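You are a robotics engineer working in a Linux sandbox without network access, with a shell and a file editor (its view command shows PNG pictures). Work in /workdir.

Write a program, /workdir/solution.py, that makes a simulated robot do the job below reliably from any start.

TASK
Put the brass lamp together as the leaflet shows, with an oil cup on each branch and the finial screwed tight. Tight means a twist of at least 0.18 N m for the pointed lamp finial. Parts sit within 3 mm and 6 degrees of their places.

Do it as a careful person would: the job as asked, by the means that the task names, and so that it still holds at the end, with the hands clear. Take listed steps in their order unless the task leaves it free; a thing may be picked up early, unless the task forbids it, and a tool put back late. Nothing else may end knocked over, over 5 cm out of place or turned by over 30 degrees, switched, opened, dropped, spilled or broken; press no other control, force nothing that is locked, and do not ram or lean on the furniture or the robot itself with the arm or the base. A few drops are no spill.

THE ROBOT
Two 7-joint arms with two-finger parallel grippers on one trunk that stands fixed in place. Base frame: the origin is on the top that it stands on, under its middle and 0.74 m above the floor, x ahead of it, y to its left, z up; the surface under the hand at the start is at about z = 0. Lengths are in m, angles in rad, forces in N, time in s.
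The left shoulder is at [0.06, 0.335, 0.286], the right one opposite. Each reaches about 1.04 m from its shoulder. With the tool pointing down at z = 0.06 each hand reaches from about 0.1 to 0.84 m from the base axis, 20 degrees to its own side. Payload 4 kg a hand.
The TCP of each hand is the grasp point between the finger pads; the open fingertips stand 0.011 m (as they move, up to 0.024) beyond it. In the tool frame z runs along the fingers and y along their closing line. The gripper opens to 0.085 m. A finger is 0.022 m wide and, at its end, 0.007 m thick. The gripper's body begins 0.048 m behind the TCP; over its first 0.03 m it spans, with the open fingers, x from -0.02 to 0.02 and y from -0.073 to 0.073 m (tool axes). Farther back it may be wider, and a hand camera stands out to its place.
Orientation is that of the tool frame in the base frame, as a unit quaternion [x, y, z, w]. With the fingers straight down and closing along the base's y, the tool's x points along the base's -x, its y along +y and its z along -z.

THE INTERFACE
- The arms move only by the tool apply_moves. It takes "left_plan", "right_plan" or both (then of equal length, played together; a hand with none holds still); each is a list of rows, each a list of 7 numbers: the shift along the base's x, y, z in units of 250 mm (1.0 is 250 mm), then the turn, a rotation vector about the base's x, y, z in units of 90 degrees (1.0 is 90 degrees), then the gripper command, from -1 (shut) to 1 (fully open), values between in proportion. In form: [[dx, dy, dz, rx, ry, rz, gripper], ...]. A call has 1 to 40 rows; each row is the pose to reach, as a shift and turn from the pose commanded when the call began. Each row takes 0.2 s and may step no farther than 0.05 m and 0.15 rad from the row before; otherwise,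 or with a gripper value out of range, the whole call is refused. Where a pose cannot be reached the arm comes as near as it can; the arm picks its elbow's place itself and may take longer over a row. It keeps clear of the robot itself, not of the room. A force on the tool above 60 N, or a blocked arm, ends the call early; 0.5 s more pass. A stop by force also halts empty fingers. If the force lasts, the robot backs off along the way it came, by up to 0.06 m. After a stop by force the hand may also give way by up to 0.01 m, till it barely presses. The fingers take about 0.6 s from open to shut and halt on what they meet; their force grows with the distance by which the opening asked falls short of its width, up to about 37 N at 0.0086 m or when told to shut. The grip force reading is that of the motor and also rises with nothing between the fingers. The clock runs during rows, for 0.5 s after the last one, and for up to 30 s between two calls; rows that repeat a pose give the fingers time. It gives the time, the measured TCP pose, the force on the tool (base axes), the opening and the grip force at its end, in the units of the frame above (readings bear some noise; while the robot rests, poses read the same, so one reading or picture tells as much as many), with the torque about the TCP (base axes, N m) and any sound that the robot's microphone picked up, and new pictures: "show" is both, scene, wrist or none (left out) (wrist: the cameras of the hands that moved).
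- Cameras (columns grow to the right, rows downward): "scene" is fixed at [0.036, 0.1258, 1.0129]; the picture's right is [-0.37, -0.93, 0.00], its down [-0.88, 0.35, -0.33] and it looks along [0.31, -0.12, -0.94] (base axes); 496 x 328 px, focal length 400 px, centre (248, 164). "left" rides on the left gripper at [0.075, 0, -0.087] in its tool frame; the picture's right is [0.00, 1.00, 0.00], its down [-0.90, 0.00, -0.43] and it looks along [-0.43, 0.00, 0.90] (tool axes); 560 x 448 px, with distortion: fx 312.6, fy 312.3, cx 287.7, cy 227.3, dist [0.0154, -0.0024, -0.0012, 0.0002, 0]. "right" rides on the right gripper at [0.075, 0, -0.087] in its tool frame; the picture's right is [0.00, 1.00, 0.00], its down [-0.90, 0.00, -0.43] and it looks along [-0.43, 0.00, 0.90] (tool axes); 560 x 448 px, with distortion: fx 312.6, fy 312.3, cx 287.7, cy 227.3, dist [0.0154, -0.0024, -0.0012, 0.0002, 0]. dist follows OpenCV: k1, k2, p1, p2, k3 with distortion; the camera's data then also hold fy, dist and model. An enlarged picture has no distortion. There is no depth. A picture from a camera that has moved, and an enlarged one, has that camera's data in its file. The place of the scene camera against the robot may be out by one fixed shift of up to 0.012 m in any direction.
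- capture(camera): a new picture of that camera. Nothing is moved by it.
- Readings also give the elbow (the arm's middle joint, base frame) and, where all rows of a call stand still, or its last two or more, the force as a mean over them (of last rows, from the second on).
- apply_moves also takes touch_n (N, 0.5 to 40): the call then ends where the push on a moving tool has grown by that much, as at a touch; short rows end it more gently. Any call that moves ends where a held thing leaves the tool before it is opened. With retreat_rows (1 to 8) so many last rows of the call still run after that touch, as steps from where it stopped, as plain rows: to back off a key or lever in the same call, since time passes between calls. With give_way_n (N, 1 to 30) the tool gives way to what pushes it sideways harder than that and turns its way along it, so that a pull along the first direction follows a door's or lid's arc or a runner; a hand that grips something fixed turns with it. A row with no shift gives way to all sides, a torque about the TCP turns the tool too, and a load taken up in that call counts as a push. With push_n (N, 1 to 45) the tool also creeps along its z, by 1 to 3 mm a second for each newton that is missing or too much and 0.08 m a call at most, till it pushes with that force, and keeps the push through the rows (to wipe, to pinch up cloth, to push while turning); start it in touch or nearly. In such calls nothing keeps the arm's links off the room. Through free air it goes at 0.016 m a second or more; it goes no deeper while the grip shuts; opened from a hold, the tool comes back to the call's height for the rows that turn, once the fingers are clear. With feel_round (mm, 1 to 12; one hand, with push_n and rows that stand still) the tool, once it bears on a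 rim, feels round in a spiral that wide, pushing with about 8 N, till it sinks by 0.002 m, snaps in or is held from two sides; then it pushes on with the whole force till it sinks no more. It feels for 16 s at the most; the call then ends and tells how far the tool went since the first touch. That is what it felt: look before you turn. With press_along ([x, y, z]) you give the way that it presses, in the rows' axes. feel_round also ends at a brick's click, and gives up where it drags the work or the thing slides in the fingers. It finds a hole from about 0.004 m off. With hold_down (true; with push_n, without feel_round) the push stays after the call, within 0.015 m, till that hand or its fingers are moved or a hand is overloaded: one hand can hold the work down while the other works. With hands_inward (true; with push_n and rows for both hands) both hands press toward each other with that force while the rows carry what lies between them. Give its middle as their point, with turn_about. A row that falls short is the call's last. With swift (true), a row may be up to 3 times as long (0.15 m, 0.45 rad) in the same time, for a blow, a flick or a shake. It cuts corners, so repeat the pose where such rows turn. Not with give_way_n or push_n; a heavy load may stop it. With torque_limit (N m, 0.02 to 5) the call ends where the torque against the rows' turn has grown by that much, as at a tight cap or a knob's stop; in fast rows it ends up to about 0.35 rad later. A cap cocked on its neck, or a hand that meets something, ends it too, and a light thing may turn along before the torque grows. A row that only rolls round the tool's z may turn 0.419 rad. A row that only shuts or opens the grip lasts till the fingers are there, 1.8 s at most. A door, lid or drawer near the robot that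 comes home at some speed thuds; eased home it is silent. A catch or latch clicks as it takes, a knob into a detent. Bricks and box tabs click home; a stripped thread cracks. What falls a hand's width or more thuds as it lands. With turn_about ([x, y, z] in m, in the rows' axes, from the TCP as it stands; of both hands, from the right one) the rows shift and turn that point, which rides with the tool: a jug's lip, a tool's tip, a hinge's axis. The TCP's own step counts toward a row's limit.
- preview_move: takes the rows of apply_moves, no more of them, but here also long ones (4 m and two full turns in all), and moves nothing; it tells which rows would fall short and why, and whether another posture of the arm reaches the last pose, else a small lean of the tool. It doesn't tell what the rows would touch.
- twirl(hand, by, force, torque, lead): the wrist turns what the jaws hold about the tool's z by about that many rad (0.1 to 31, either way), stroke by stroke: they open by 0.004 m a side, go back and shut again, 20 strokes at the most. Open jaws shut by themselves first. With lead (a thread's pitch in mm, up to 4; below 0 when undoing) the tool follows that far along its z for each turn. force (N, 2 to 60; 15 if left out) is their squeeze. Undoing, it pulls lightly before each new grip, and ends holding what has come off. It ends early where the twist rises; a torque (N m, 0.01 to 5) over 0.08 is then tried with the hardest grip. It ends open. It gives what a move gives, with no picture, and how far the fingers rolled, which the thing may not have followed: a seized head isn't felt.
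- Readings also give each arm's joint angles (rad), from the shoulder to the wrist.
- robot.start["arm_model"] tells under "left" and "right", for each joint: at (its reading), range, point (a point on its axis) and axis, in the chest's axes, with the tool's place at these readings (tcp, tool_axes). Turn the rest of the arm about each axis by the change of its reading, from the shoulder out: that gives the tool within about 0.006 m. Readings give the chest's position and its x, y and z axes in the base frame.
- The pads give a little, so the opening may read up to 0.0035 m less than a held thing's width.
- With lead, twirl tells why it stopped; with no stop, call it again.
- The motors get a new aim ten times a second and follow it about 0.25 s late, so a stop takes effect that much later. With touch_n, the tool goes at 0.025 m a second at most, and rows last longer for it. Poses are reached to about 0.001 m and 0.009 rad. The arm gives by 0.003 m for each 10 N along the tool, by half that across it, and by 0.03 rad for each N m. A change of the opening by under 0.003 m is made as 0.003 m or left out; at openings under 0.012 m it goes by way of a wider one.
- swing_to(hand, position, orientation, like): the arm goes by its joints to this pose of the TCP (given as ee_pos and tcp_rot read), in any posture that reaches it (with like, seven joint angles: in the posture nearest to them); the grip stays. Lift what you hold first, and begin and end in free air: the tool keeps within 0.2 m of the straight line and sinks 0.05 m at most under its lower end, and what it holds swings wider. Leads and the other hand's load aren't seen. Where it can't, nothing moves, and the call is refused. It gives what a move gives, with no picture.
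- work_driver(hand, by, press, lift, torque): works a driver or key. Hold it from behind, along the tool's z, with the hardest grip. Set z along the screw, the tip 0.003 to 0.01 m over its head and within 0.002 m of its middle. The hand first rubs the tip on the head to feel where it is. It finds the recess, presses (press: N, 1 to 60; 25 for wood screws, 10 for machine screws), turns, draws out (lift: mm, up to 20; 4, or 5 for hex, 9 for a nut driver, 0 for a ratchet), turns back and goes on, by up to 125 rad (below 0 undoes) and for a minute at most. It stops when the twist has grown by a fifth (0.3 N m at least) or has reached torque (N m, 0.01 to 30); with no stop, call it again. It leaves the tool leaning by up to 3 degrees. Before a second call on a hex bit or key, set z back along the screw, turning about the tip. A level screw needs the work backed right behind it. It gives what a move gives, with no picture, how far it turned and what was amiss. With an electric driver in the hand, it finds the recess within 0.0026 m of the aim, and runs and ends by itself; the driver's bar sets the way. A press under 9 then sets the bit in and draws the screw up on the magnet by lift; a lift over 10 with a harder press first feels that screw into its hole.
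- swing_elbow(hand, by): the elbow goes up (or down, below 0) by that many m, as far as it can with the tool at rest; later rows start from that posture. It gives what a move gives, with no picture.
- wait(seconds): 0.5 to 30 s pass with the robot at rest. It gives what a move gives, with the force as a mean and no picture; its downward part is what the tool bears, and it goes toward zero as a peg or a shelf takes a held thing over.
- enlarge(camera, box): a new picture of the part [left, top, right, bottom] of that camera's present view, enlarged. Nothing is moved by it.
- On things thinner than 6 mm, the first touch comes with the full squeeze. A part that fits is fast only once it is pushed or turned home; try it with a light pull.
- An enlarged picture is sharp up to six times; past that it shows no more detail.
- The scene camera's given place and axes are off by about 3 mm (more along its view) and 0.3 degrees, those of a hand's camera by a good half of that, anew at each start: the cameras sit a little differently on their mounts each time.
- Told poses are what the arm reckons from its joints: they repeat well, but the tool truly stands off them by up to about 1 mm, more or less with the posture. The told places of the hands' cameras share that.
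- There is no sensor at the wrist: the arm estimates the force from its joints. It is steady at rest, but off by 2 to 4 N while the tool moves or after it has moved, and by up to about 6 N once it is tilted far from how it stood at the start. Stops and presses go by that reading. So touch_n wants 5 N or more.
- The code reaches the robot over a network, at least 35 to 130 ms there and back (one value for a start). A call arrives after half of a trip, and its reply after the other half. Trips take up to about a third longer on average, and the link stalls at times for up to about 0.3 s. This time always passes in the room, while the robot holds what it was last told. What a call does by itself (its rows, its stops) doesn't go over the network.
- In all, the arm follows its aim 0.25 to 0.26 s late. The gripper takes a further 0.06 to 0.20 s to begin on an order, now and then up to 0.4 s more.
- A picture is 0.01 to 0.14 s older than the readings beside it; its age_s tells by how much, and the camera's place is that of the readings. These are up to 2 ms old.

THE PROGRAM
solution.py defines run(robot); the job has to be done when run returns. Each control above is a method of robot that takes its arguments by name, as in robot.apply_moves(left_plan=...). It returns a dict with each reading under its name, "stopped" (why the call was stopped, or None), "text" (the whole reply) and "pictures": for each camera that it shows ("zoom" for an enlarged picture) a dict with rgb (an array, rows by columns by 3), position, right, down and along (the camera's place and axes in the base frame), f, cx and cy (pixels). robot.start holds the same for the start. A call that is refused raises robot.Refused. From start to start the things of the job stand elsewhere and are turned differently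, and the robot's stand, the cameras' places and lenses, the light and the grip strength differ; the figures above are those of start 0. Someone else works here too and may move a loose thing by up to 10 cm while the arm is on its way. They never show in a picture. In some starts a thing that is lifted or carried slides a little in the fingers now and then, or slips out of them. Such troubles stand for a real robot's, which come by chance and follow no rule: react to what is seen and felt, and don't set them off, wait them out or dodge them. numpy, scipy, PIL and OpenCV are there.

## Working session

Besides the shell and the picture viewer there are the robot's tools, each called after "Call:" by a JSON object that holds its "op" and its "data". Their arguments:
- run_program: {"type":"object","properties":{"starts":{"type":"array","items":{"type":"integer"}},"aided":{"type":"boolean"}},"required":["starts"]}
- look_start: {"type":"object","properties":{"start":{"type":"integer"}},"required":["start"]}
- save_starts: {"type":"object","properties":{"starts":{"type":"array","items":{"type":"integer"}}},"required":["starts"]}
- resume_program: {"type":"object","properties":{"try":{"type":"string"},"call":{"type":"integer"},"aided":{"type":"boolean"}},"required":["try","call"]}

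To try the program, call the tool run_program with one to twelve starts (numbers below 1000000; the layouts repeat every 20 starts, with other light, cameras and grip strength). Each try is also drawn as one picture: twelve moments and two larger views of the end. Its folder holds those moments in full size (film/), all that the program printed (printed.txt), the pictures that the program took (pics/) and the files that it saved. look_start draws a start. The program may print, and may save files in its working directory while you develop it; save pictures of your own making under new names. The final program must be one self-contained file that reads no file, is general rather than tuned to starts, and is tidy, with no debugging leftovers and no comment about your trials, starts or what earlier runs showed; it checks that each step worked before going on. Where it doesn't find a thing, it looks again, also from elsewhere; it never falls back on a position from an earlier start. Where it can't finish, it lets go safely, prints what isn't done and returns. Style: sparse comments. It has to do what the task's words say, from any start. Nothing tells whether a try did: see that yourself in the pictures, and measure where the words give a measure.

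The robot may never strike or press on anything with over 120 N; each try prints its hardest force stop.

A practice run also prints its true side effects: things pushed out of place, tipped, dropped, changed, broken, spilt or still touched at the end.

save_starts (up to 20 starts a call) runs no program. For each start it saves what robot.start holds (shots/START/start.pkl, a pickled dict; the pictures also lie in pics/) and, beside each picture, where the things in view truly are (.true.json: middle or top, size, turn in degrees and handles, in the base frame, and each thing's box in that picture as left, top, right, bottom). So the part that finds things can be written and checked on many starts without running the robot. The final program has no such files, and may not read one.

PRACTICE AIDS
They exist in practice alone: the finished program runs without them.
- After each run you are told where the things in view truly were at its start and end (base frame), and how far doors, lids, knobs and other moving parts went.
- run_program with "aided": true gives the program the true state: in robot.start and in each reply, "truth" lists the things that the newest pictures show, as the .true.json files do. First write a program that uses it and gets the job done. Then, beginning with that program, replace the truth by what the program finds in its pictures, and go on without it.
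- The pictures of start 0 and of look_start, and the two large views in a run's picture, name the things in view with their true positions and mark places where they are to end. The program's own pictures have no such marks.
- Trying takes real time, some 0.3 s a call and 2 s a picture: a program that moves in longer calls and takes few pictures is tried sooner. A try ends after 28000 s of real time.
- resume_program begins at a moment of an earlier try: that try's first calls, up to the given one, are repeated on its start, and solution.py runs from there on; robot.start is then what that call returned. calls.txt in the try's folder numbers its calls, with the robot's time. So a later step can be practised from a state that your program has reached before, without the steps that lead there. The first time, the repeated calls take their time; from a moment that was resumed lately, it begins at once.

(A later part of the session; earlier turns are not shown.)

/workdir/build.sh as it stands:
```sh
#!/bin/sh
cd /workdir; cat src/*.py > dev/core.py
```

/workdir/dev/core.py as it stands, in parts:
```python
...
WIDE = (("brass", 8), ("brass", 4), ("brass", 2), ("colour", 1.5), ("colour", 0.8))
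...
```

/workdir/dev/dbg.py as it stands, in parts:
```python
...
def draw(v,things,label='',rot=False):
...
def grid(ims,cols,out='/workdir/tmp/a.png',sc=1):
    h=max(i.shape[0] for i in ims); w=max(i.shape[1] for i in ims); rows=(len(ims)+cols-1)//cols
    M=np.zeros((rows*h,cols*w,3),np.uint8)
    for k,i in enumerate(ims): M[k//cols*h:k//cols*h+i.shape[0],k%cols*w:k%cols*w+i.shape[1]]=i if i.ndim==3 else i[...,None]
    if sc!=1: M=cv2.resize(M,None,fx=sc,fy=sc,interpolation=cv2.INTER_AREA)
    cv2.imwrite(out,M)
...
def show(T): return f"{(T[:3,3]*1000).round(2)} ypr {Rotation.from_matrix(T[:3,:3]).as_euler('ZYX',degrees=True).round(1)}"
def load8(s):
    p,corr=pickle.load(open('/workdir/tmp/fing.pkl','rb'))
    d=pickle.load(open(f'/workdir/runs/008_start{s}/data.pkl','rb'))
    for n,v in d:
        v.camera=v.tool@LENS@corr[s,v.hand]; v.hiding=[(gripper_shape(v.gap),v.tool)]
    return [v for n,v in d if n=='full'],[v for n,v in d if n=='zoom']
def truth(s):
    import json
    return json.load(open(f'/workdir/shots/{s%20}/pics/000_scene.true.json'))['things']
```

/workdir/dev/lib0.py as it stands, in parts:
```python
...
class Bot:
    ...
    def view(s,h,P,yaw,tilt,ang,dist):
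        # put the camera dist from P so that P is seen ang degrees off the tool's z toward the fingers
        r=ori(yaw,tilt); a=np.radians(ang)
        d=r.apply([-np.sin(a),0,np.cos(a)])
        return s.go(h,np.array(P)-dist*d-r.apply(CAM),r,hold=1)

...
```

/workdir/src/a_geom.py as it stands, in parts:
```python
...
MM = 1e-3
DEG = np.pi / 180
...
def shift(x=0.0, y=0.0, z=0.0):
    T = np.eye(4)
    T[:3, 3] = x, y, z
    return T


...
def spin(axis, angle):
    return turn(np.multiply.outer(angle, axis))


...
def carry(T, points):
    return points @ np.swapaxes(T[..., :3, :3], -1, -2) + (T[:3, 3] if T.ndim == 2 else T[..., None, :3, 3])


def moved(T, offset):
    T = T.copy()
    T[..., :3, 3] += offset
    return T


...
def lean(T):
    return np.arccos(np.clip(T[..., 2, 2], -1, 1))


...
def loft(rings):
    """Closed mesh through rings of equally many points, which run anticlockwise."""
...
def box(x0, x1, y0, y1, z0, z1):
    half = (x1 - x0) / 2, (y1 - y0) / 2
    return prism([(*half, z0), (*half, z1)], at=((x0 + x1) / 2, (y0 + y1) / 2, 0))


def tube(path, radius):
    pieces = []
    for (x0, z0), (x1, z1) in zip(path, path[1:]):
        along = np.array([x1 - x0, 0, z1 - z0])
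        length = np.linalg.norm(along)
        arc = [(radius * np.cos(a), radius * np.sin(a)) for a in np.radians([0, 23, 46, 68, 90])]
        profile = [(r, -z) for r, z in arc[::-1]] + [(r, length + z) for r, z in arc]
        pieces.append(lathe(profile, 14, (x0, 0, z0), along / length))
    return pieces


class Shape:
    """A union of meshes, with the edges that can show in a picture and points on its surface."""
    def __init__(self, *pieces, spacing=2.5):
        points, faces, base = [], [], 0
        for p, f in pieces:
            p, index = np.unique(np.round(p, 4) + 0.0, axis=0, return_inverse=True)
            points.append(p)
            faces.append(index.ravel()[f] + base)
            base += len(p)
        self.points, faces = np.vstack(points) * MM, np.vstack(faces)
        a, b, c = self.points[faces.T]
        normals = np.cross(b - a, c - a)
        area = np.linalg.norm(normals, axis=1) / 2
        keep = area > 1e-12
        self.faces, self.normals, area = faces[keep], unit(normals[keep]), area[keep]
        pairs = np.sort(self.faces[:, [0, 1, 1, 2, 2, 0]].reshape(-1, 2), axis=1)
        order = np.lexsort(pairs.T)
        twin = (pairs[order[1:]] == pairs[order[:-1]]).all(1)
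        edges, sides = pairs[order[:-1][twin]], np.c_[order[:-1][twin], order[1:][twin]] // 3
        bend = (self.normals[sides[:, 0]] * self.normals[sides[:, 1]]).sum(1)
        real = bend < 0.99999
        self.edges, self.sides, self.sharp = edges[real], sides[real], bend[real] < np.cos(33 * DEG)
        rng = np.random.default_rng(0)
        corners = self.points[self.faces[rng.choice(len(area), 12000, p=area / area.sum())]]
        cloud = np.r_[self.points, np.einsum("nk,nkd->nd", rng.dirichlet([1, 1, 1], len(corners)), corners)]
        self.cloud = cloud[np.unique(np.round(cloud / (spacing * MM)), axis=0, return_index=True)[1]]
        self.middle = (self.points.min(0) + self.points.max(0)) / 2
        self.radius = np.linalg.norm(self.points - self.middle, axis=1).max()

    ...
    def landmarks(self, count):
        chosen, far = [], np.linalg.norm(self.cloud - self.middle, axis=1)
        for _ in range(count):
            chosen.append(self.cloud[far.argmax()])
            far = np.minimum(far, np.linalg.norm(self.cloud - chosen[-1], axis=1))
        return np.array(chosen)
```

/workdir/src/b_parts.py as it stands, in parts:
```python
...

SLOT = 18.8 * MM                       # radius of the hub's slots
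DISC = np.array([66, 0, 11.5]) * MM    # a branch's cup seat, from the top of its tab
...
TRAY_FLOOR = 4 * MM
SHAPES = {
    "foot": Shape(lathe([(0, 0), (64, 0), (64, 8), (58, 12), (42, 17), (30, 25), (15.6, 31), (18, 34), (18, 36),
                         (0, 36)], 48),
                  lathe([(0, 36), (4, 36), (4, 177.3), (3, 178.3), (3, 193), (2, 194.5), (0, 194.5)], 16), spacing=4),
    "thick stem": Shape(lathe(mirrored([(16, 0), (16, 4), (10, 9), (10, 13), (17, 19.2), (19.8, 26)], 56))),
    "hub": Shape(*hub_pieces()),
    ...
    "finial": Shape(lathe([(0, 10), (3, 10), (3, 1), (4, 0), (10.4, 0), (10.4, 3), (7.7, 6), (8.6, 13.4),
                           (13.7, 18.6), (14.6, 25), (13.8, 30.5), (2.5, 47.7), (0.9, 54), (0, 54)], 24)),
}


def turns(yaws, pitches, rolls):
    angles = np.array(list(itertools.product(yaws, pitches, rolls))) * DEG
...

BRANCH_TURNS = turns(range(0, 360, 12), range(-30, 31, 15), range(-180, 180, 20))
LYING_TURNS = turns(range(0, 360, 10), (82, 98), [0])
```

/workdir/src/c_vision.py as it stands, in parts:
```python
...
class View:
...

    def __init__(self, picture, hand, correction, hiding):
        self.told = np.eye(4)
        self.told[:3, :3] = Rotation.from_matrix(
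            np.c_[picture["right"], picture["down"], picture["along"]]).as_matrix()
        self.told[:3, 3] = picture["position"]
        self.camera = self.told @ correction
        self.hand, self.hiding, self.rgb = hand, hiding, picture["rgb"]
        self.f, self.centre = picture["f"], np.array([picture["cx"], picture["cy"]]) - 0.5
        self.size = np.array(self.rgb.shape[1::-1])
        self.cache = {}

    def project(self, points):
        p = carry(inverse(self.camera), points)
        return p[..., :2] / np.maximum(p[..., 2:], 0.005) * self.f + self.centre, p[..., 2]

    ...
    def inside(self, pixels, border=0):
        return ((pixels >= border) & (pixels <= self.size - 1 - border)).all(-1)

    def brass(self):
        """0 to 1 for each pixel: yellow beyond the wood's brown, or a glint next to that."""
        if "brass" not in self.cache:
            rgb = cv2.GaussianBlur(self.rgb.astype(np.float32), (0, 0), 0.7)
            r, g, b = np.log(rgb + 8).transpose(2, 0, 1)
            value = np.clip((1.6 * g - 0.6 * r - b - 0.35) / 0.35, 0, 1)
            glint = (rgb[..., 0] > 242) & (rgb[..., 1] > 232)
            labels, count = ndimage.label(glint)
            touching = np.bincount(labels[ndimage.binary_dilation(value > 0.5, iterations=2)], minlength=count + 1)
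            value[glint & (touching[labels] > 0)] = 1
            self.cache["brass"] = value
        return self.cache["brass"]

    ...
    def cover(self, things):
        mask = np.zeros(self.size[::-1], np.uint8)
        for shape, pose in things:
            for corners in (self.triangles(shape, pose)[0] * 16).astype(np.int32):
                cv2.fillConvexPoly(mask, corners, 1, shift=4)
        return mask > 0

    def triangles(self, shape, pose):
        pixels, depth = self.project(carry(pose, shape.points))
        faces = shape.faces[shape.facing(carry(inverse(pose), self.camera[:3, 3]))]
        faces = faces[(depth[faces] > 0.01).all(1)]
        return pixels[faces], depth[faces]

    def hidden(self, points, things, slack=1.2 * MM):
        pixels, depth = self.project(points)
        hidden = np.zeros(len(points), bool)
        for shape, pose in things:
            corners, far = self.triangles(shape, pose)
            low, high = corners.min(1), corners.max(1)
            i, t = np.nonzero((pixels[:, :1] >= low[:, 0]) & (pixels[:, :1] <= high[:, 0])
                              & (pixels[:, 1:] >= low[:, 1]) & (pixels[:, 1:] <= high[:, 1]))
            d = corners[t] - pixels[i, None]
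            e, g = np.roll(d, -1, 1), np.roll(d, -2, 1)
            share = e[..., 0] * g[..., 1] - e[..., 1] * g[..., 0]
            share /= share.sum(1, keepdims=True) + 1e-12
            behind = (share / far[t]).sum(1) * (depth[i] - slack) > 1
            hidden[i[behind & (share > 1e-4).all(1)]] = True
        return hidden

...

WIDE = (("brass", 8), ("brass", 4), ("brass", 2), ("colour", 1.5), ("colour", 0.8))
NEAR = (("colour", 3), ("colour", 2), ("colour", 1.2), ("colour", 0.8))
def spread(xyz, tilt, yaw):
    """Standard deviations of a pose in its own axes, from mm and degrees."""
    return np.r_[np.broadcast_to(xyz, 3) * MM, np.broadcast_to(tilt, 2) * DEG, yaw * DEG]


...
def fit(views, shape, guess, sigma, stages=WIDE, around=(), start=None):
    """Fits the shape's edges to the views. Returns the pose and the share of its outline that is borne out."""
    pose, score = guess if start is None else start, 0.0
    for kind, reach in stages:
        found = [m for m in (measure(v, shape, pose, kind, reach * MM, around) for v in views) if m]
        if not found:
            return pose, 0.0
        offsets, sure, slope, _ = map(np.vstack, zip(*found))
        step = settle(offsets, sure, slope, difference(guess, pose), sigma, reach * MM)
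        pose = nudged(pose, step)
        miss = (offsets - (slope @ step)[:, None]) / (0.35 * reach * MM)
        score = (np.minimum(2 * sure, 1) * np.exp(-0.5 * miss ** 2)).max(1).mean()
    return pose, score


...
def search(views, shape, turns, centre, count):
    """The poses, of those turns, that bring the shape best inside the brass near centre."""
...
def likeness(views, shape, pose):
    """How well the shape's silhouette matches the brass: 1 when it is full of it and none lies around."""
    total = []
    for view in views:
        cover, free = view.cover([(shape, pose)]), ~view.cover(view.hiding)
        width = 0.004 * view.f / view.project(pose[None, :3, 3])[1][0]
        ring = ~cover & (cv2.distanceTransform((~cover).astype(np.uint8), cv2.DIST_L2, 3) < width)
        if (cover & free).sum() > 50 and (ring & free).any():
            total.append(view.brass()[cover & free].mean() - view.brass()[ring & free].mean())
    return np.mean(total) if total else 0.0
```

```bash
cd /workdir; python - <<'E'
s=open('src/a_geom.py').read()
s=s.replace('''        corners = self.points[self.faces[rng.choice(len(area), 12000, p=area / area.sum())]]
''','''        count = int(8 * area.sum() / (spacing * MM) ** 2)
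        corners = self.points[self.faces[rng.choice(len(area), count, p=area / area.sum())]]
''')
s=s.replace('''def tube(path''','''def rounded(half_a, half_b, radius):
    """Outline of a rectangle with round corners, anticlockwise."""
    angle = np.linspace(0, np.pi / 2, 5)
    line = np.c_[half_a - radius + radius * np.cos(angle), half_b - radius + radius * np.sin(angle)]
    line = np.r_[line, line[::-1] * [-1, 1]]
    return np.r_[line, -line]


def tube(path''')
s=s.replace('''        return np.array(chosen)
''','''        return np.array(chosen)


class Thing:
    def __init__(self, name, pose):
        self.name, self.shape, self.pose = name, SHAPES[name], pose

    def __iter__(self):
        return iter((self.shape, self.pose))

    def cloud(self):
        return carry(self.pose, self.shape.cloud)

    def middle(self):
        return carry(self.pose, self.shape.middle)
''')
open('src/a_geom.py','w').write(s)

s=open('src/b_parts.py').read()
s=s.replace('''SLOT = 18.8''','''def tray(half_x, half_y):
    ring = [(rounded(half_x - inset, half_y - inset, 17 - inset) * size, z) for inset, size, z in
            [(0, 0, 0), (0, 1, 0), (0, 1, 14), (4, 1, 14), (7, 1, 4), (0, 0, 4)]]
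    return loft([np.c_[line, np.full(len(line), z)] for line, z in ring])


SLOT = 18.8''')
s=s.replace('''(0.9, 54), (0, 54)], 24)),
}''','''(0.9, 54), (0, 54)], 24)),
    "parts tray": Shape(tray(130, 145), spacing=3),
    "branch tray": Shape(tray(105, 135), box(16, 46.5, -122, 122, 4, 34), spacing=3),
}
COUNT = {"thick stem": 1, "hub": 1, "branch": 5, "cup": 5, "slim stem": 1, "bowl": 1, "finial": 1}''')
s=s.replace('''BRANCH_TURNS = turns(range(0, 360, 12), range(-30, 31, 15), range(-180, 180, 20))
LYING_TURNS = turns(range(0, 360, 10), (82, 98), [0])
''','''USUAL_TURNS = {name: turns([0], [0], [0]) for name in COUNT}
USUAL_TURNS.update(hub=turns(range(0, 72, 12), [0], [0]), finial=turns(range(0, 360, 10), (0, 82, 98), [0]),
                   branch=turns(range(0, 360, 12), range(-30, 31, 15), range(-180, 180, 20)))
FALLEN_TURNS = turns(range(0, 360, 15), range(0, 181, 15), [0])
''')
open('src/b_parts.py','w').write(s)

s=open('src/c_vision.py').read()
s=s.replace('''    def __init__(self, picture, hand, correction, hiding):
        self.told = np.eye(4)
        self.told[:3, :3] = Rotation.from_matrix(
            np.c_[picture["right"], picture["down"], picture["along"]]).as_matrix()
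        self.told[:3, 3] = picture["position"]
        self.camera = self.told @ correction
        self.hand, self.hiding, self.rgb = hand, hiding, picture["rgb"]
''','''    def __init__(self, picture, camera, hiding):
        self.camera, self.hiding, self.rgb = camera, hiding, picture["rgb"]
''')
s=s.replace("- b - 0.35) / 0.35, 0, 1)","- b - 0.3) / 0.3, 0, 1)")
s=s.replace('''    def triangles(self''','''    def free(self):
        """Pixels that the robot itself does not hide."""
        if "free" not in self.cache:
            self.cache["free"] = ~ndimage.binary_dilation(self.cover(self.hiding), iterations=4)
        return self.cache["free"]

    def values(self, image, points):
        """The image at these points of the room, and whether each is in sight."""
        pixels = self.project(points)[0]
        column, row = np.clip(np.round(pixels), 0, self.size - 1).astype(int).T
        return image[row, column], self.inside(pixels) & self.free()[row, column]

    def triangles(self''')
s=s.replace("view.cover([(shape, pose)]), ~view.cover(view.hiding)","view.cover([(shape, pose)]), view.free()")
open('src/c_vision.py','w').write(s)
E
cat > src/e_scene.py <<'E'

# ---------------------------------------------------------------- finding things

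CELL = 0.004
GROUND = np.stack(np.meshgrid(np.arange(-0.04, 0.62, CELL), np.arange(-0.8, 0.8, CELL), [0], indexing="ij"), -1)[:, :, 0]


def ground_map(views, images, height):
    """Mean over the views of each cell at that height, and how many views see the cell."""
    values, seen = zip(*(view.values(image, GROUND.reshape(-1, 3) + height * Z) for view, image in zip(views, images)))
    count = np.sum(seen, 0).reshape(GROUND.shape[:2])
    return np.sum(np.multiply(values, seen), 0).reshape(count.shape) / np.maximum(count, 1), count


def blueness(view):
    return np.log((view.rgb[..., 2] + 8.0) / (view.rgb[..., 0] + 8.0))


def showing(views, point, count):
    """The views that show the point best."""
    around = point + 0.025 * np.r_[np.eye(3), -np.eye(3)]
    rated = [(view.values(view.free(), around)[1].mean() ** 3 * view.f / np.linalg.norm(point - view.camera[:3, 3]) ** 2,
              view) for view in views]
    rated.sort(key=lambda pair: -pair[0])
    return [view for rate, view in rated[:count] if rate > 0.1 * rated[0][0]]


def find_trays(views):
    blue = ground_map(views, [np.clip(blueness(view) * 3 + 0.3, -1, 1) for view in views], 0.01)[0].astype(np.float32)
    ticks = np.arange(-55, 56) * CELL
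    trays = []
    for name in ("parts tray", "branch tray"):
        best, half = (-np.inf, None), SHAPES[name].points.max(0)
        for yaw in np.arange(0, 360, 4) * DEG:
            x, y, _ = carry(spin(Z, -yaw), np.stack(np.meshgrid(ticks, ticks, 0, indexing="ij"), -1)[:, :, 0]).transpose(2, 0, 1)
            beyond = np.maximum(np.abs(x) - half[0], np.abs(y) - half[1])
            rack = (np.abs(x - 0.031) < 0.015) & (np.abs(y) < 0.122) & (name == "branch tray")
            pattern = np.where(rack | (beyond > 0), -1, 1) * (beyond < 0.02)
            match = cv2.filter2D(blue, -1, pattern.astype(np.float32), borderType=cv2.BORDER_CONSTANT)
            if match.max() > best[0]:
                best = match.max(), shift(*GROUND.reshape(-1, 3)[match.argmax()]) @ spin(Z, yaw)
        pose, score = fit(showing(views, best[1][:3, 3], 5), SHAPES[name], best[1], spread([5, 5, 0.1], 0.05, 3),
                          [("colour", reach) for reach in (12, 8, 5, 4)])
        if score > 0.25:
            trays.append(Thing(name, pose))
            blue[cKDTree(trays[-1].cloud()).query(GROUND, distance_upper_bound=0.015)[0] < 1] = -1
    return trays


def find_leaflet(views, foot):
    """Points on the leaflet, which leans back from the pale edge that runs behind the foot."""
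    pale = ground_map(views, [blueness(view) > -0.33 for view in views], 0.003)[0] > 0.7
    blue = ground_map(views, [blueness(view) > 0.2 for view in views], 0.003)[0] > 0.3
    pale &= ~ndimage.binary_dilation(blue, iterations=3) & (GROUND[..., 0] > foot[0] + 0.07)
    pale = ndimage.binary_opening(pale, np.ones((2, 15)))
    edge = GROUND[pale.argmax(0), np.arange(pale.shape[1])]
    edge = edge[pale.any(0) & (edge[:, 0] > foot[0] + 0.085)]
    if len(edge) < 50:
        edge = np.array([[foot[0] + 0.13, y, 0] for y in foot[1] + np.arange(-0.3, 0.3, CELL)])
    return (edge[::2, None] + np.outer(np.arange(0, 0.27, 0.008), [np.tan(35 * DEG), 0, 1])).reshape(-1, 3)


def recognise(views, names, centre, around, fallen):
    """The part that best explains the brass near centre, and its score."""
    best = None, 0.0
    for name in names:
        shape = SHAPES[name]
        turns = FALLEN_TURNS if fallen and name != "branch" else USUAL_TURNS[name]
        for guess in search(views, shape, turns, centre, 4 if len(turns) > 200 else 6 if name == "hub" else 2):
            level = len(turns) < 10
            low = carry(guess, shape.points)[:, 2].min()
            guess = moved(guess, (0.002 - low if level else np.clip(low, 0, 0.03) - low) * Z)
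            pose, score = fit(views, shape, guess, spread([6, 6, 2], 1, 5) if level else spread(6, 10, 10),
                              COARSE, around)
            score *= likeness(views, shape, pose) * (carry(pose, shape.points)[:, 2].min() > -0.004)
            if score > best[1]:
                best = Thing(name, pose), score
    return best


def brass_cells(views):
    """For each cell of the ground: whether all views agree on brass above it, and at what height."""
    heights = np.arange(0.006, 0.06, 0.006)
    layers = [ground_map(views, [view.brass() for view in views], height) for height in heights]
    agreed = np.array([np.maximum(mean - 0.6, 0) * (count >= 2) for mean, count in layers])
    return agreed.any(0), np.tensordot(heights, agreed, 1) / np.maximum(agreed.sum(0), 1e-9)


def find_foot(views):
    thickness = ndimage.distance_transform_edt(ndimage.binary_closing(brass_cells(views)[0], iterations=2)) * CELL
    best = None, 0.0
    while thickness.max() > 0.045:
        centre = GROUND.reshape(-1, 3)[thickness.argmax()]
        thickness[np.linalg.norm(GROUND - centre, axis=2) < 0.06] = 0
        near = showing(views, centre + 0.03 * Z, 4)
        pose, score = fit(near, SHAPES["foot"], shift(*centre), spread([8, 8, 0.3], 0.2, 1), COARSE)
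        score *= likeness(near, SHAPES["foot"], pose)
        if score > max(best[1], 0.25):
            best = Thing("foot", pose), score
    return best[0]


def find_parts(views, wanted, known, wall):
    """The wanted parts (name: count) among the brass that the known things do not account for."""
    cells, height = brass_cells(views)

    def erase(points, width):
        cells[cells] = cKDTree(points[:, :2]).query(GROUND[cells][:, :2])[0] > width

    erase(wall, 0.012)
    for thing in known:
        if "tray" not in thing.name:
            erase(thing.cloud(), 0.012)
    found = []
    while cells.any():
        labels = ndimage.label(ndimage.binary_dilation(cells))[0] * cells
        clump = labels == np.bincount(labels[cells]).argmax()
        points = GROUND[clump] + np.outer(height[clump], Z)
        if len(points) < 10:
            break
        centre = points[np.linalg.norm(points - points.mean(0), axis=1).argmax()]
        for _ in range(6):
            centre = points[np.linalg.norm((points - centre)[:, :2], axis=1) < 0.052].mean(0)
        near, around = showing(views, centre, 4), known + [thing for thing, _ in found]
        around = [thing for thing in around if np.linalg.norm(thing.middle() - centre) < thing.shape.radius + 0.08]
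        names = [name for name in wanted if wanted[name] and len(points) < 900]
        thing, score = recognise(near, names, centre, around, False)
        if score < SURE:
            thing, score = max((thing, score), recognise(near, names, centre, around, True), key=lambda pair: pair[1])
        print("clump", len(points), centre, thing and thing.name, round(score, 2))
        before = cells.sum()
        if score > DOUBTFUL:
            found.append((thing, score))
            erase(thing.cloud(), 0.012)
        if before - cells.sum() < 10:
            erase(points if len(points) >= 900 else centre[None], 0.053)
    found.sort(key=lambda pair: -pair[1])
    return [thing for name in wanted for thing in [t for t, _ in found if t.name == name][:wanted[name]]]


SURE, DOUBTFUL = 0.45, 0.2
COARSE = (("brass", 9), ("brass", 5), ("colour", 4), ("colour", 2.5))
E
./build.sh
cat >> dev/dbg.py <<'E'
NM={'small oil cup':'cup','five-slot lamp hub':'hub','wide oil bowl':'bowl','thick lamp stem':'thick stem','slim lamp stem':'slim stem','lamp foot':'foot','lamp branch':'branch','pointed lamp finial':'finial'}
def compare(things,tr):
    out=[]
    for t in tr:
        if t['name'] not in NM: continue
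        c=[(np.linalg.norm(x.middle()-t['centre']),x) for x in things if x.name==NM[t['name']]]
        d,x=min(c,key=lambda p:p[0]) if c else (9,None)
        if d>0.003 or abs(lean(x.pose)/DEG-t['tilt'])>6: out.append(f"{NM[t['name']]} {t['centre']} tilt {t['tilt']}: off {d*1e3:.0f} {lean(x.pose)/DEG if x else 0:.0f}")
    return out
E
cat > tmp/t.py <<'E'
import sys,time; sys.path.insert(0,'/workdir/dev')
from dbg import *
for s in map(int,sys.argv[1:]):
    full,zoom=load8(s); t0=time.time()
    for v in full: v.cache={}
    trays=find_trays(full); foot=find_foot(full); wall=find_leaflet(full,foot.pose[:3,3]); e=wall[wall[:,2]==0]
    print(s,[show(t.pose) for t in trays+[foot]],e[::len(e)//6,:2].round(2).tolist(),time.time()-t0)
    th=find_parts(full,COUNT,trays+[foot],wall); print(time.time()-t0,compare(th+[foot],truth(s)))
E
export OMP_NUM_THREADS=1; python tmp/t.py 1 2 6 > tmp/o1 2>&1 & python tmp/t.py 10 13 19 > tmp/o2 2>&1; wait; cat tmp/o1 tmp/o2
```

```text
1 ['[ 334.2  -321.48    0.06] ypr [0.1 0.  0. ]', '[315.13 225.61   0.05] ypr [ 0.9 -0.  -0. ]', '[368.58 -52.11  -0.19] ypr [ 0.  -0.1  0. ]'] [[0.58, -0.3], [0.51, -0.19], [0.52, -0.09], [0.52, 0.02], [0.53, 0.12], [0.54, 0.67], [0.54, 0.78]] 1.8822882175445557
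clump 1231 [0.172 0.692 0.026] None 0.0
clump 161 [ 0.248 -0.311  0.023] hub 0.44
clump 158 [ 0.238 -0.403  0.025] hub 0.38
clump 106 [ 0.44  -0.239  0.028] cup 0.41
clump 92 [0.339 0.361 0.021] branch 0.27
clump 84 [ 0.147 -0.326  0.025] cup 0.47
clump 82 [ 0.419 -0.311  0.029] cup 0.42
clump 81 [ 0.274 -0.24   0.031] thick stem 0.42
clump 79 [ 0.333 -0.432  0.029] cup 0.42
clump 78 [ 0.35  -0.33   0.029] cup 0.47
clump 72 [0.391 0.262 0.026] branch 0.32
clump 67 [0.271 0.371 0.023] branch 0.34
clump 65 [ 0.247 -0.161  0.014] cup 0.12
clump 61 [0.211 0.239 0.029] branch 0.28
clump 51 [0.282 0.118 0.027] branch 0.23
clump 32 [ 0.124 -0.233  0.023] slim stem 0.35
84.82248830795288 ['thick stem [0.274, -0.242, 0.032] tilt 0: off 0 180', 'slim stem [0.125, -0.235, 0.025] tilt 0: off 1 180', 'finial [0.242, -0.161, 0.014] tilt 98: off 9000 0']
2 ['[ 284.1  -171.3     0.06] ypr [-0.3 -0.   0. ]', '[268.2  380.1    0.02] ypr [-2.9 -0.   0. ]', '[308.15  81.93  -0.46] ypr [0.  0.1 0.1]'] [[0.48, -0.1], [0.47, -0.02], [0.46, 0.06], [0.46, 0.14], [0.45, 0.22], [0.45, 0.3], [0.49, 0.78]] 1.7483932971954346
clump 164 [ 0.198 -0.262  0.025] bowl 0.39
clump 160 [ 0.198 -0.161  0.02 ] hub 0.3
clump 149 [0.395 0.233 0.019] branch 0.31
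clump 118 [0.341 0.474 0.023] branch 0.28
clump 91 [ 0.394 -0.149  0.026] cup 0.35
clump 87 [ 0.272 -0.2    0.032] thick stem 0.45
clump 87 [ 0.343 -0.24   0.027] cup 0.42
clump 82 [0.164 0.469 0.021] branch 0.43
clump 78 [ 0.283 -0.282  0.029] cup 0.41
clump 72 [ 0.283 -0.103  0.028] cup 0.36
clump 67 [0.32  0.353 0.029] branch 0.3
clump 64 [ 0.054 -0.207  0.019] slim stem 0.2
clump 64 [ 0.054 -0.207  0.019] slim stem 0.2
clump 59 [0.181 0.34  0.027] branch 0.3
clump 28 [ 0.368 -0.072  0.026] finial 0.28
80.67789578437805 ['hub [0.198, -0.162, 0.014] tilt 0: off 1 174', 'bowl [0.198, -0.262, 0.014] tilt 0: off 4 1', 'branch [0.164, 0.472, 0.017] tilt 22: off 5 21', 'cup [0.055, -0.206, 0.014] tilt 0: off 240 1', 'branch [0.395, 0.238, 0.009] tilt 90: off 2 83', 'finial [0.368, -0.072, 0.031] tilt 0: off 4 2']
6 ['[ 334.3  -321.64    0.11] ypr [-0.1 -0.  -0. ]', '[305.9  241.31   0.03] ypr [ 5.8 -0.  -0. ]', '[345.5  -27.88   0.62] ypr [-0.2  0.   0.1]'] [[0.52, -0.29], [0.51, -0.18], [0.5, -0.08], [0.49, 0.02], [0.49, 0.13], [0.54, 0.7]] 1.6348671913146973
clump 1177 [0.175 0.688 0.027] None 0.0
clump 167 [ 0.111 -0.214  0.017] hub 0.35
clump 155 [ 0.249 -0.412  0.024] bowl 0.38
clump 148 [0.228 0.231 0.023] branch 0.3
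clump 135 [0.42  0.185 0.022] branch 0.27
clump 107 [0.395 0.27  0.018] branch 0.33
clump 94 [0.371 0.37  0.033] branch 0.38
clump 94 [ 0.411 -0.268  0.029] cup 0.43
clump 91 [ 0.43  -0.414  0.028] cup 0.43
clump 89 [ 0.146 -0.334  0.029] thick stem 0.5
clump 81 [ 0.334 -0.432  0.028] cup 0.46
clump 76 [ 0.342 -0.334  0.028] cup 0.48
clump 73 [ 0.258 -0.309  0.029] cup 0.49
clump 61 [ 0.206 -0.152  0.018] slim stem 0.09
clump 53 [0.216 0.203 0.024] branch 0.35
clump 39 [ 0.37  -0.217  0.032] slim stem 0.41
76.59459662437439 ['slim stem [0.368, -0.217, 0.029] tilt 0: off 1 179', 'branch [0.423, 0.182, 0.016] tilt 59: off 3 61', 'finial [0.205, -0.157, 0.015] tilt 80: off 9000 0']
10 ['[ 335.03 -233.76    0.05] ypr [-0.4  0.  -0. ]', '[304.4 320.1   0.1] ypr [ 0.8 -0.  -0. ]', '[350.7   66.82  -0.46] ypr [-0.1 -0.  -0. ]'] [[0.53, -0.5], [0.5, -0.05], [0.5, 0.04], [0.5, 0.13], [0.5, 0.22], [0.54, 0.68], [0.54, 0.77]] 1.730708122253418
clump 278 [0.23  0.723 0.028] bowl 0.07
clump 169 [ 0.174 -0.288  0.022] hub 0.34
clump 154 [ 0.247 -0.322  0.025] hub 0.38
clump 112 [0.402 0.261 0.018] branch 0.27
clump 102 [ 0.43  -0.058  0.026] cup 0.36
clump 97 [0.23  0.456 0.024] branch 0.2
clump 90 [ 0.228 -0.157  0.032] thick stem 0.38
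clump 79 [ 0.405 -0.324  0.029] cup 0.43
clump 77 [ 0.334 -0.274  0.028] cup 0.49
clump 74 [ 0.346 -0.174  0.028] cup 0.44
clump 73 [0.369 0.39  0.019] branch 0.2
clump 71 [ 0.332 -0.344  0.03 ] cup 0.46
clump 68 [0.198 0.217 0.016] branch 0.21
clump 62 [ 0.435 -0.217  0.017] cup 0.08
clump 51 [0.282 0.342 0.026] branch 0.26
clump 40 [ 0.282 -0.252  0.032] slim stem 0.4
83.25611329078674 ['hub [0.172, -0.287, 0.01] tilt 0: off 83 0', 'bowl [0.247, -0.323, 0.014] tilt 0: off 9000 0', 'branch [0.232, 0.458, 0.012] tilt 65: off 139 5', 'branch [0.373, 0.386, 0.013] tilt 83: off 104 5', 'finial [0.428, -0.214, 0.019] tilt 81: off 9000 0']
13 ['[ 283.98 -472.42    0.12] ypr [-0.1 -0.  -0. ]', '[258.6   77.06   0.06] ypr [-0.1 -0.   0. ]', '[ 301.09 -163.71   -0.25] ypr [-0.   0.   0.1]'] [[0.58, -0.56], [0.44, -0.42], [0.45, -0.29], [0.46, -0.15], [0.49, 0.51], [0.49, 0.64], [0.49, 0.78]] 1.834108591079712
clump 1502 [0.149 0.65  0.023] None 0.0
clump 270 [ 0.198 -0.545  0.027] bowl 0.46
clump 137 [ 0.223 -0.308  0.021] cup 0.4
clump 121 [ 0.392 -0.564  0.029] cup 0.48
clump 110 [ 0.284 -0.584  0.028] cup 0.51
clump 89 [ 0.196 -0.5    0.028] thick stem 0.58
clump 83 [ 0.305 -0.47   0.028] cup 0.45
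clump 69 [0.239 0.072 0.014] branch 0.23
clump 68 [0.357 0.077 0.025] branch 0.34
clump 64 [0.17  0.221 0.027] branch 0.28
clump 63 [ 0.345 -0.021  0.027] branch 0.38
clump 53 [ 0.192 -0.309  0.016] cup 0.1
clump 34 [0.186 0.09  0.028] branch 0.27
clump 27 [ 0.232 -0.43   0.033] slim stem 0.31
63.071961641311646 ['hub [0.087, -0.53, 0.01] tilt 0: off 9000 0', 'finial [0.189, -0.307, 0.015] tilt 81: off 9000 0']
19 ['[ 284.44 -172.85    0.02] ypr [ 0. -0. -0.]', '[259.16 366.25   0.  ] ypr [-1.3 -0.   0. ]', '[298.28  96.62  -0.37] ypr [0.1 0.  0. ]'] [[0.45, -0.08], [0.45, -0.0], [0.45, 0.08], [0.44, 0.16], [0.44, 0.24], [0.44, 0.32], [0.49, 0.78]] 1.691206932067871
clump 177 [ 0.098 -0.206  0.018] hub 0.32
clump 160 [ 0.198 -0.262  0.026] bowl 0.45
clump 119 [0.371 0.412 0.02 ] branch 0.26
clump 93 [ 0.369 -0.252  0.028] cup 0.49
clump 91 [0.151 0.447 0.022] branch 0.32
clump 81 [ 0.355 -0.125  0.027] cup 0.47
clump 78 [ 0.056 -0.082  0.03 ] thick stem 0.54
clump 76 [ 0.284 -0.211  0.028] cup 0.5
clump 75 [ 0.283 -0.142  0.028] cup 0.46
clump 74 [ 0.284 -0.281  0.03 ] cup 0.51
clump 70 [0.349 0.269 0.025] branch 0.33
clump 66 [0.221 0.345 0.026] branch 0.33
clump 55 [0.247 0.267 0.041] branch 0.36
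clump 55 [ 0.308 -0.045  0.02 ] cup 0.12
clump 36 [ 0.213 -0.08   0.032] slim stem 0.36
66.0105402469635 ['slim stem [0.212, -0.079, 0.029] tilt 0: off 1 180', 'finial [0.312, -0.045, 0.019] tilt 81: off 9000 0']
```

```bash
cd /workdir; python - <<'E'
s=open('src/e_scene.py').read()
s=s.replace('''def find_parts(views, wanted, known, wall):''','''def find_parts(views, zooms, wanted, known, wall):''')
s=s.replace("showing(views, centre, 4), known +","showing(views + zooms, centre, 3), known +")
s=s.replace('''4 if len(turns) > 200 else 6 if name == "hub" else 2):''','''4 if len(turns) > 10 else 3):''')
s=s.replace('''                              COARSE, around)
            score *=''','''                              WIDE, around)
            if DEBUG: print('   ', name, round(score, 2), round(likeness(views, shape, pose), 2), round(lean(pose) / DEG))
            score *=''')
s+="DEBUG = False\n"
s=s.replace("SURE, DOUBTFUL = 0.45, 0.2","SURE, DOUBTFUL = 0.3, 0.15")
open('src/e_scene.py','w').write(s)
s=open('src/b_parts.py').read()
s=s.replace("hub=turns(range(0, 72, 12), [0], [0]), finial=turns(range(0, 360, 10), (0, 82, 98), [0])","hub=turns([0, 26, 52], [0], [0]), finial=turns(range(0, 360, 10), (82, 98), [0])")
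open('src/b_parts.py','w').write(s)
s=open('tmp/t.py').read()
s=s.replace("find_parts(full,","find_parts(full,zoom,").replace("for v in full: v.cache","for v in full+zoom: v.cache").replace("    print(s,[show","    #print(s,[show")
open('tmp/t.py','w').write(s)
E
./build.sh; export OMP_NUM_THREADS=1; python tmp/t.py 1 2 > tmp/o1 2>&1 & python tmp/t.py 10 13 > tmp/o2 2>&1; wait; cat tmp/o1 tmp/o2 | cut -c1-400
```

```text
clump 1231 [0.172 0.692 0.026] None 0.0
clump 161 [ 0.248 -0.311  0.023] hub 0.59
clump 158 [ 0.238 -0.403  0.025] bowl 0.54
clump 106 [ 0.44  -0.239  0.028] cup 0.35
clump 92 [0.339 0.361 0.021] branch 0.44
clump 84 [ 0.147 -0.326  0.025] cup 0.62
clump 82 [ 0.419 -0.311  0.029] cup 0.42
clump 81 [ 0.274 -0.24   0.031] thick stem 0.56
clump 79 [ 0.333 -0.432  0.029] cup 0.5
clump 78 [ 0.35  -0.33   0.029] cup 0.59
clump 72 [0.391 0.262 0.026] branch 0.35
clump 67 [0.271 0.371 0.023] branch 0.5
clump 65 [ 0.247 -0.161  0.014] finial 0.29
clump 61 [0.211 0.239 0.029] branch 0.48
clump 51 [0.282 0.118 0.027] branch 0.32
clump 32 [ 0.124 -0.233  0.023] slim stem 0.35
39.79369378089905 ['branch [0.39, 0.258, 0.021] tilt 7: off 7 19']
clump 164 [ 0.198 -0.262  0.025] bowl 0.52
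clump 160 [ 0.198 -0.161  0.02 ] hub 0.18
clump 149 [0.395 0.233 0.019] branch 0.4
clump 118 [0.341 0.474 0.023] branch 0.34
clump 91 [ 0.394 -0.149  0.026] cup 0.41
clump 87 [ 0.272 -0.2    0.032] thick stem 0.45
clump 87 [ 0.343 -0.24   0.027] cup 0.5
clump 82 [0.164 0.469 0.021] branch 0.44
clump 78 [ 0.283 -0.282  0.029] cup 0.48
clump 72 [ 0.283 -0.103  0.028] cup 0.47
clump 67 [0.32  0.353 0.029] branch 0.5
clump 64 [ 0.054 -0.207  0.019] slim stem 0.07
clump 59 [0.181 0.34  0.027] branch 0.37
clump 28 [ 0.368 -0.072  0.026] finial 0.12
clump 16 [ 0.06  -0.129  0.022] slim stem 0.12
48.624985456466675 ['slim stem [0.055, -0.13, 0.025] tilt 0: off 9000 0', 'cup [0.055, -0.206, 0.014] tilt 0: off 241 2', 'cup [0.392, -0.15, 0.018] tilt 0: off 3 2', 'finial [0.368, -0.072, 0.031] tilt 0: off 9000 0']
clump 278 [0.23  0.723 0.028] bowl 0.04
clump 169 [ 0.174 -0.288  0.022] hub 0.66
clump 154 [ 0.247 -0.322  0.025] bowl 0.49
clump 112 [0.402 0.261 0.018] branch 0.36
clump 102 [ 0.43  -0.058  0.026] cup 0.4
clump 97 [0.23  0.456 0.024] branch 0.48
clump 90 [ 0.228 -0.157  0.032] thick stem 0.29
clump 79 [ 0.405 -0.324  0.029] cup 0.45
clump 77 [ 0.334 -0.274  0.028] cup 0.44
clump 74 [ 0.346 -0.174  0.028] cup 0.43
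clump 73 [0.369 0.39  0.019] branch 0.42
clump 71 [ 0.332 -0.344  0.03 ] cup 0.46
clump 68 [0.198 0.217 0.016] branch 0.49
clump 62 [ 0.435 -0.217  0.017] finial 0.22
clump 51 [0.282 0.342 0.026] branch 0.38
clump 40 [ 0.282 -0.252  0.032] slim stem 0.39
45.049511432647705 ['cup [0.346, -0.175, 0.018] tilt 0: off 4 0']
clump 1502 [0.149 0.65  0.023] None 0.0
clump 270 [ 0.198 -0.545  0.027] bowl 0.68
clump 137 [ 0.223 -0.308  0.021] cup 0.23
clump 121 [ 0.392 -0.564  0.029] cup 0.37
clump 110 [ 0.284 -0.584  0.028] cup 0.53
clump 89 [ 0.196 -0.5    0.028] thick stem 0.41
clump 83 [ 0.305 -0.47   0.028] cup 0.54
clump 69 [0.239 0.072 0.014] branch 0.53
clump 68 [0.357 0.077 0.025] branch 0.56
clump 64 [0.17  0.221 0.027] branch 0.39
clump 63 [ 0.345 -0.021  0.027] branch 0.55
clump 52 [ 0.192 -0.308  0.017] finial 0.47
clump 34 [0.186 0.09  0.028] branch 0.47
clump 27 [ 0.232 -0.43   0.033] slim stem 0.23
38.279457092285156 ['hub [0.087, -0.53, 0.01] tilt 0: off 9000 0']
```

```bash
cd /workdir; cat > tmp/t2.py <<'E'
import sys,time; sys.path.insert(0,'/workdir/dev')
from dbg import *
ims=[];m1=[];m2=[]
for s,c in ((2,(.198,-.161,.02)),(2,(.368,-.072,.026)),(13,(.223,-.308,.021)),(13,(.232,-.43,.033)),(10,(.435,-.217,.017)),(10,(.346,-.174,.028)),(10,(.228,-.157,.03))):
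    full,zoom=load8(s); v=showing(full+zoom,np.array(c),3)[0]
    rgb=cv2.GaussianBlur(v.rgb.astype(np.float32),(0,0),1.0); r,g,b=np.log(rgb+8).transpose(2,0,1)
    ims.append(v.rgb[:,:,::-1]); m1.append((v.brass()*255).astype(np.uint8)); m2.append(np.clip(((g-b)-0.9*(r-g)+0.2)*300,0,255).astype(np.uint8))
grid(ims+m1+m2,7,sc=0.47)
E
python tmp/t2.py
```

```text
(no output)
```

View /workdir/tmp/a.png

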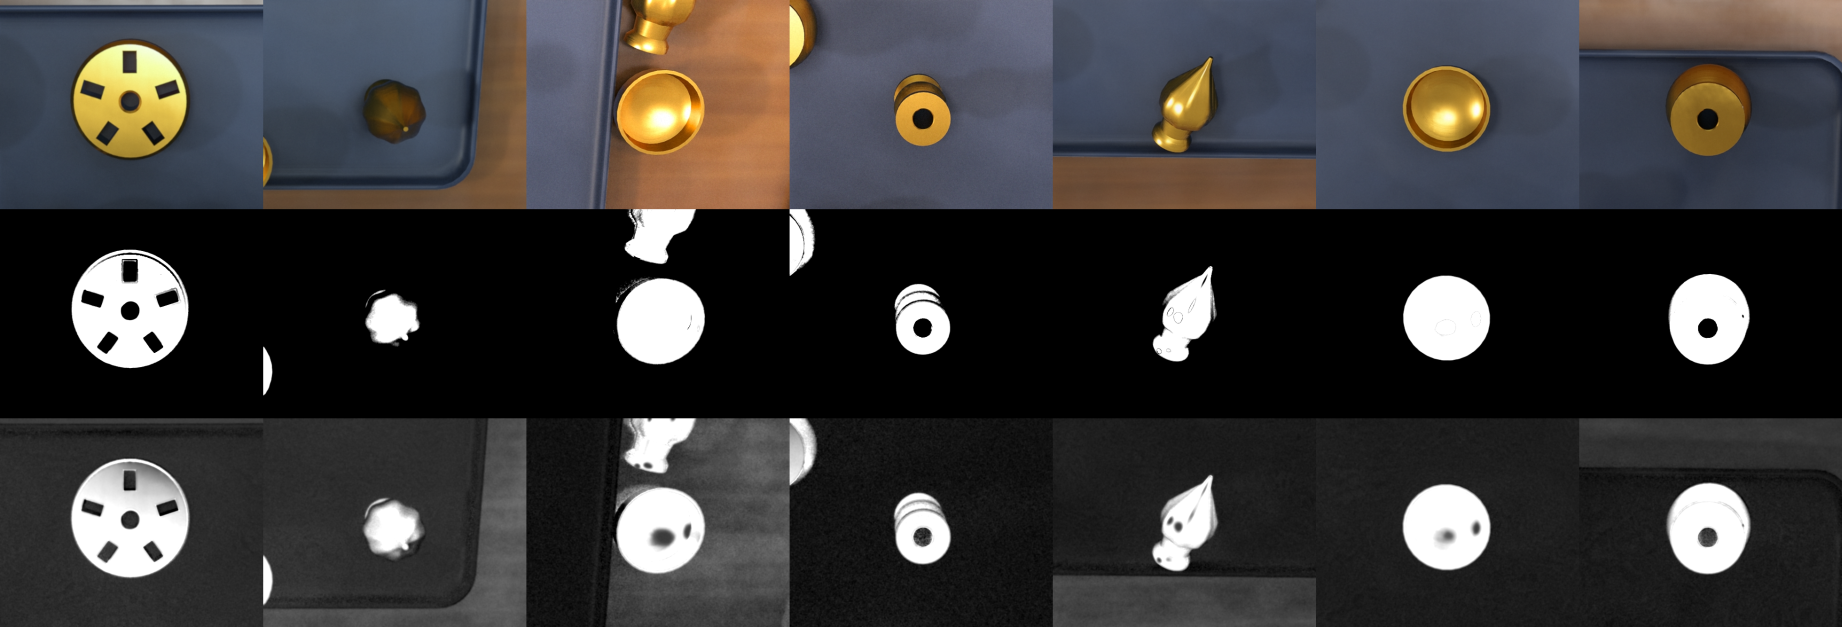

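```bash
cd /workdir; python - <<'E'
s=open('src/c_vision.py').read()
s=s.replace("np.clip((1.6 * g - 0.6 * r - b - 0.3) / 0.3, 0, 1)","np.clip((1.9 * g - 0.9 * r - b - 0.15) / 0.3, 0, 1)").replace("(0, 0), 0.7)","(0, 0), 0.9)")
s=s.replace("glint = (rgb[..., 0] > 242) & (rgb[..., 1] > 232)","glint = (rgb[..., 0] > 235) & (rgb[..., 1] > 215)")
s=s.replace('''    pose, score = guess if start is None else start, 0.0
    for kind, reach in stages:''','''    pose, score = guess if start is None else start, 0.0
    for kind, reach in stages:''')
s=s.replace('''        miss = (offsets - (slope @ step)[:, None]) / (0.35 * reach * MM)''','''        miss = (offsets - (slope @ step)[:, None]) / max(0.35 * reach * MM, 0.4 * MM)''')
s=s.replace('''WIDE = (("brass", 8), ("brass", 4), ("brass", 2), ("colour", 1.5), ("colour", 0.8))''','''WIDE = (("brass", 10), ("brass", 6), ("brass", 3), ("colour", 2.5), ("colour", 1.5), ("colour", 1))''')
s=s.replace('''        hidden = np.zeros(len(points), bool)
        for shape, pose in things:
            corners, far = self.triangles(shape, pose)
            low, high = corners.min(1), corners.max(1)
''','''        hidden = np.zeros(len(points), bool)
        for shape, pose in things:
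            corners, far = self.triangles(shape, pose)
            low, high = corners.min(1), corners.max(1)
            near = ((high > pixels.min(0)) & (low < pixels.max(0))).all(1)
            corners, far, low, high = corners[near], far[near], low[near], high[near]
''')
open('src/c_vision.py','w').write(s)
s=open('src/e_scene.py').read()
i=s.index('def recognise'); j=s.index('def brass_cells')
s=s[:i]+'''def guesses(views, name, centre, fallen):
    """Poses from which to fit a part near centre, each with its spread."""
    shape, found = SHAPES[name], []
    if name != "branch" and not fallen:
        found = [(shift(*centre[:2], TRAY_FLOOR / 2) @ spin(Z, yaw * DEG), spread([6, 6, 2], 0.7, 10))
                 for yaw in (range(0, 72, 12) if name == "hub" else [0])]
    if (name in ("branch", "finial")) != fallen:
        turns = {"branch": BRANCH_TURNS, "finial": LYING_TURNS}.get(name, FALLEN_TURNS)
        found += [(pose, spread(6, 10, 10)) for pose in search(views, shape, turns, centre, 6 if name == "branch" else 3)]
    return found


def recognise(views, names, centre, around, fallen=False):
    """The part that best explains the brass near centre, and its score."""
    trials = []
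    for name in names:
        for guess, sigma in guesses(views, name, centre, fallen):
            pose, score = fit(views, SHAPES[name], guess, sigma, WIDE[:3], around)
            trials.append((score * likeness(views, SHAPES[name], pose), name, guess, sigma, pose))
    trials.sort(key=lambda trial: -trial[0])
    best = None, 0.0
    for rough, name, guess, sigma, pose in trials[:8]:
        if rough > 0.5 * trials[0][0]:
            pose, score = fit(views, SHAPES[name], guess, sigma, WIDE[2:], around, pose)
            if DEBUG: print('   ', name, round(rough, 2), round(score, 2), round(likeness(views, SHAPES[name], pose), 2), round(lean(pose) / DEG))
            score *= likeness(views, SHAPES[name], pose) * (-0.004 < carry(pose, SHAPES[name].points)[:, 2].min() < 0.04)
            if score > best[1]:
                best = Thing(name, pose), score
    return best


'''+s[j:]
s=s.replace("recognise(near, names, centre, around, False)","recognise(near, names, centre, around)")
open('src/e_scene.py','w').write(s)
s=open('src/b_parts.py').read()
i=s.index('USUAL_TURNS = {'); j=s.index('FALLEN_TURNS')
s=s[:i]+'''BRANCH_TURNS = turns(range(0, 360, 12), range(-30, 31, 15), range(-180, 180, 20))
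LYING_TURNS = turns(range(0, 360, 10), (82, 98), [0])
'''+s[j:]
open('src/b_parts.py','w').write(s)
s=open('tmp/t.py').read()
s=s.replace("    th=find_parts","    import io,contextlib; buf=io.StringIO()\n    with contextlib.redirect_stdout(buf): th=find_parts").replace("; print(time.time()-t0,compare","\n    print(s,' '.join(' '.join(l.split(']')[1].split()[-2:]) for l in buf.getvalue().splitlines())); print(round(time.time()-t0),compare")
open('tmp/t.py','w').write(s)
E
./build.sh; export OMP_NUM_THREADS=1; python tmp/t.py 1 2 6 > tmp/o1 2>&1 & python tmp/t.py 10 13 19 > tmp/o2 2>&1; wait; cat tmp/o1 tmp/o2 | cut -c1-400
```

```text
1 None 0.0 hub 0.69 bowl 0.63 cup 0.41 branch 0.51 cup 0.7 cup 0.57 cup 0.52 stem 0.65 branch 0.61 branch 0.6 cup 0.7 finial 0.36 branch 0.57 branch 0.4 stem 0.4
29 []
2 bowl 0.61 hub 0.24 branch 0.46 branch 0.42 stem 0.54 cup 0.48 cup 0.6 branch 0.52 cup 0.58 cup 0.56 branch 0.58 cup 0.15 branch 0.5 finial 0.31 stem 0.15
33 ['slim stem [0.055, -0.13, 0.025] tilt 0: off 9000 0', 'cup [0.055, -0.206, 0.014] tilt 0: off 241 1', 'cup [0.392, -0.15, 0.018] tilt 0: off 3 2']
6 None 0.0 branch 0.11 hub 0.37 bowl 0.51 branch 0.32 branch 0.46 branch 0.49 cup 0.67 cup 0.47 stem 0.68 cup 0.59 cup 0.67 cup 0.72 finial 0.44 stem 0.62
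28 ['branch [0.423, 0.182, 0.016] tilt 59: off 3 60', 'branch [0.225, 0.253, 0.018] tilt 84: off 172 114', 'branch [0.216, 0.203, 0.019] tilt 3: off 191 114', 'cup [0.428, -0.414, 0.018] tilt 0: off 5 0']
10 bowl 0.05 hub 0.77 bowl 0.58 branch 0.43 branch 0.56 cup 0.44 branch 0.51 stem 0.35 cup 0.55 branch 0.59 cup 0.54 cup 0.52 cup 0.58 finial 0.28 branch 0.58 stem 0.48
34 ['cup [0.346, -0.175, 0.018] tilt 0: off 4 0']
13 None 0.0 bowl 0.73 finial 0.08 cup 0.46 cup 0.62 stem 0.69 cup 0.64 branch 0.62 branch 0.47 branch 0.65 branch 0.63 branch 0.36 stem 0.28
26 ['hub [0.087, -0.53, 0.01] tilt 0: off 9000 0', 'cup [0.243, -0.309, 0.014] tilt 0: off 173 1', 'finial [0.189, -0.307, 0.015] tilt 81: off 9000 0']
19 hub 0.27 bowl 0.59 branch 0.58 branch 0.45 cup 0.66 cup 0.59 cup 0.67 cup 0.64 stem 0.57 cup 0.62 branch 0.66 branch 0.55 branch 0.62 finial 0.53 stem 0.57
30 ['cup [0.283, -0.142, 0.018] tilt 0: off 3 1']
```

```bash
cd /workdir; cat > tmp/t2.py <<'E'
import sys,time; sys.path.insert(0,'/workdir/dev')
from dbg import *
import core; core.DEBUG=True
ims=[]
for s,c in ((2,(.198,-.161,.02)),(19,(.098,-.206,.018)),(10,(.346,-.174,.028)),(13,(.232,-.43,.033))):
    full,zoom=load8(s); vs=showing(full+zoom,np.array(c),3)
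    t,sc=recognise(vs,['hub','cup','slim stem'],np.array(c),[]); print(t.name,show(t.pose),sc,[round(v.f) for v in vs])
    ims+=[draw(v,[tuple(t)]) for v in vs]
grid(ims,6,sc=0.55)
E
python tmp/t2.py
```

```text
    hub 0.28 0.43 0.56 0
    hub 0.28 0.43 0.56 0
    hub 0.28 0.43 0.56 0
    hub 0.28 0.43 0.56 0
    hub 0.28 0.43 0.56 0
    hub 0.24 0.33 0.56 1
hub [ 197.87 -162.28    4.46] ypr [36.  -0.4 -0.3] 0.2390983789268346 [1812, 313, 313]
    hub 0.13 0.38 0.56 1
    hub 0.13 0.38 0.56 1
    hub 0.13 0.47 0.56 1
    hub 0.13 0.38 0.56 1
    hub 0.13 0.36 0.56 1
    hub 0.12 0.37 0.56 1
hub [  94.31 -203.54   -1.44] ypr [59.8 -0.7  0.4] 0.26609049724889217 [1609, 313, 313]
    cup 0.44 0.62 0.85 0
cup [ 344.55 -174.54    7.95] ypr [-1.3 -0.3  0.2] 0.520573448801703 [1857, 1881, 313]
    slim stem 0.27 0.52 0.53 0
slim stem [ 232.46 -430.      4.23] ypr [ 0.4 -0.1  0.1] 0.27775272163022596 [1857, 313, 313]
```

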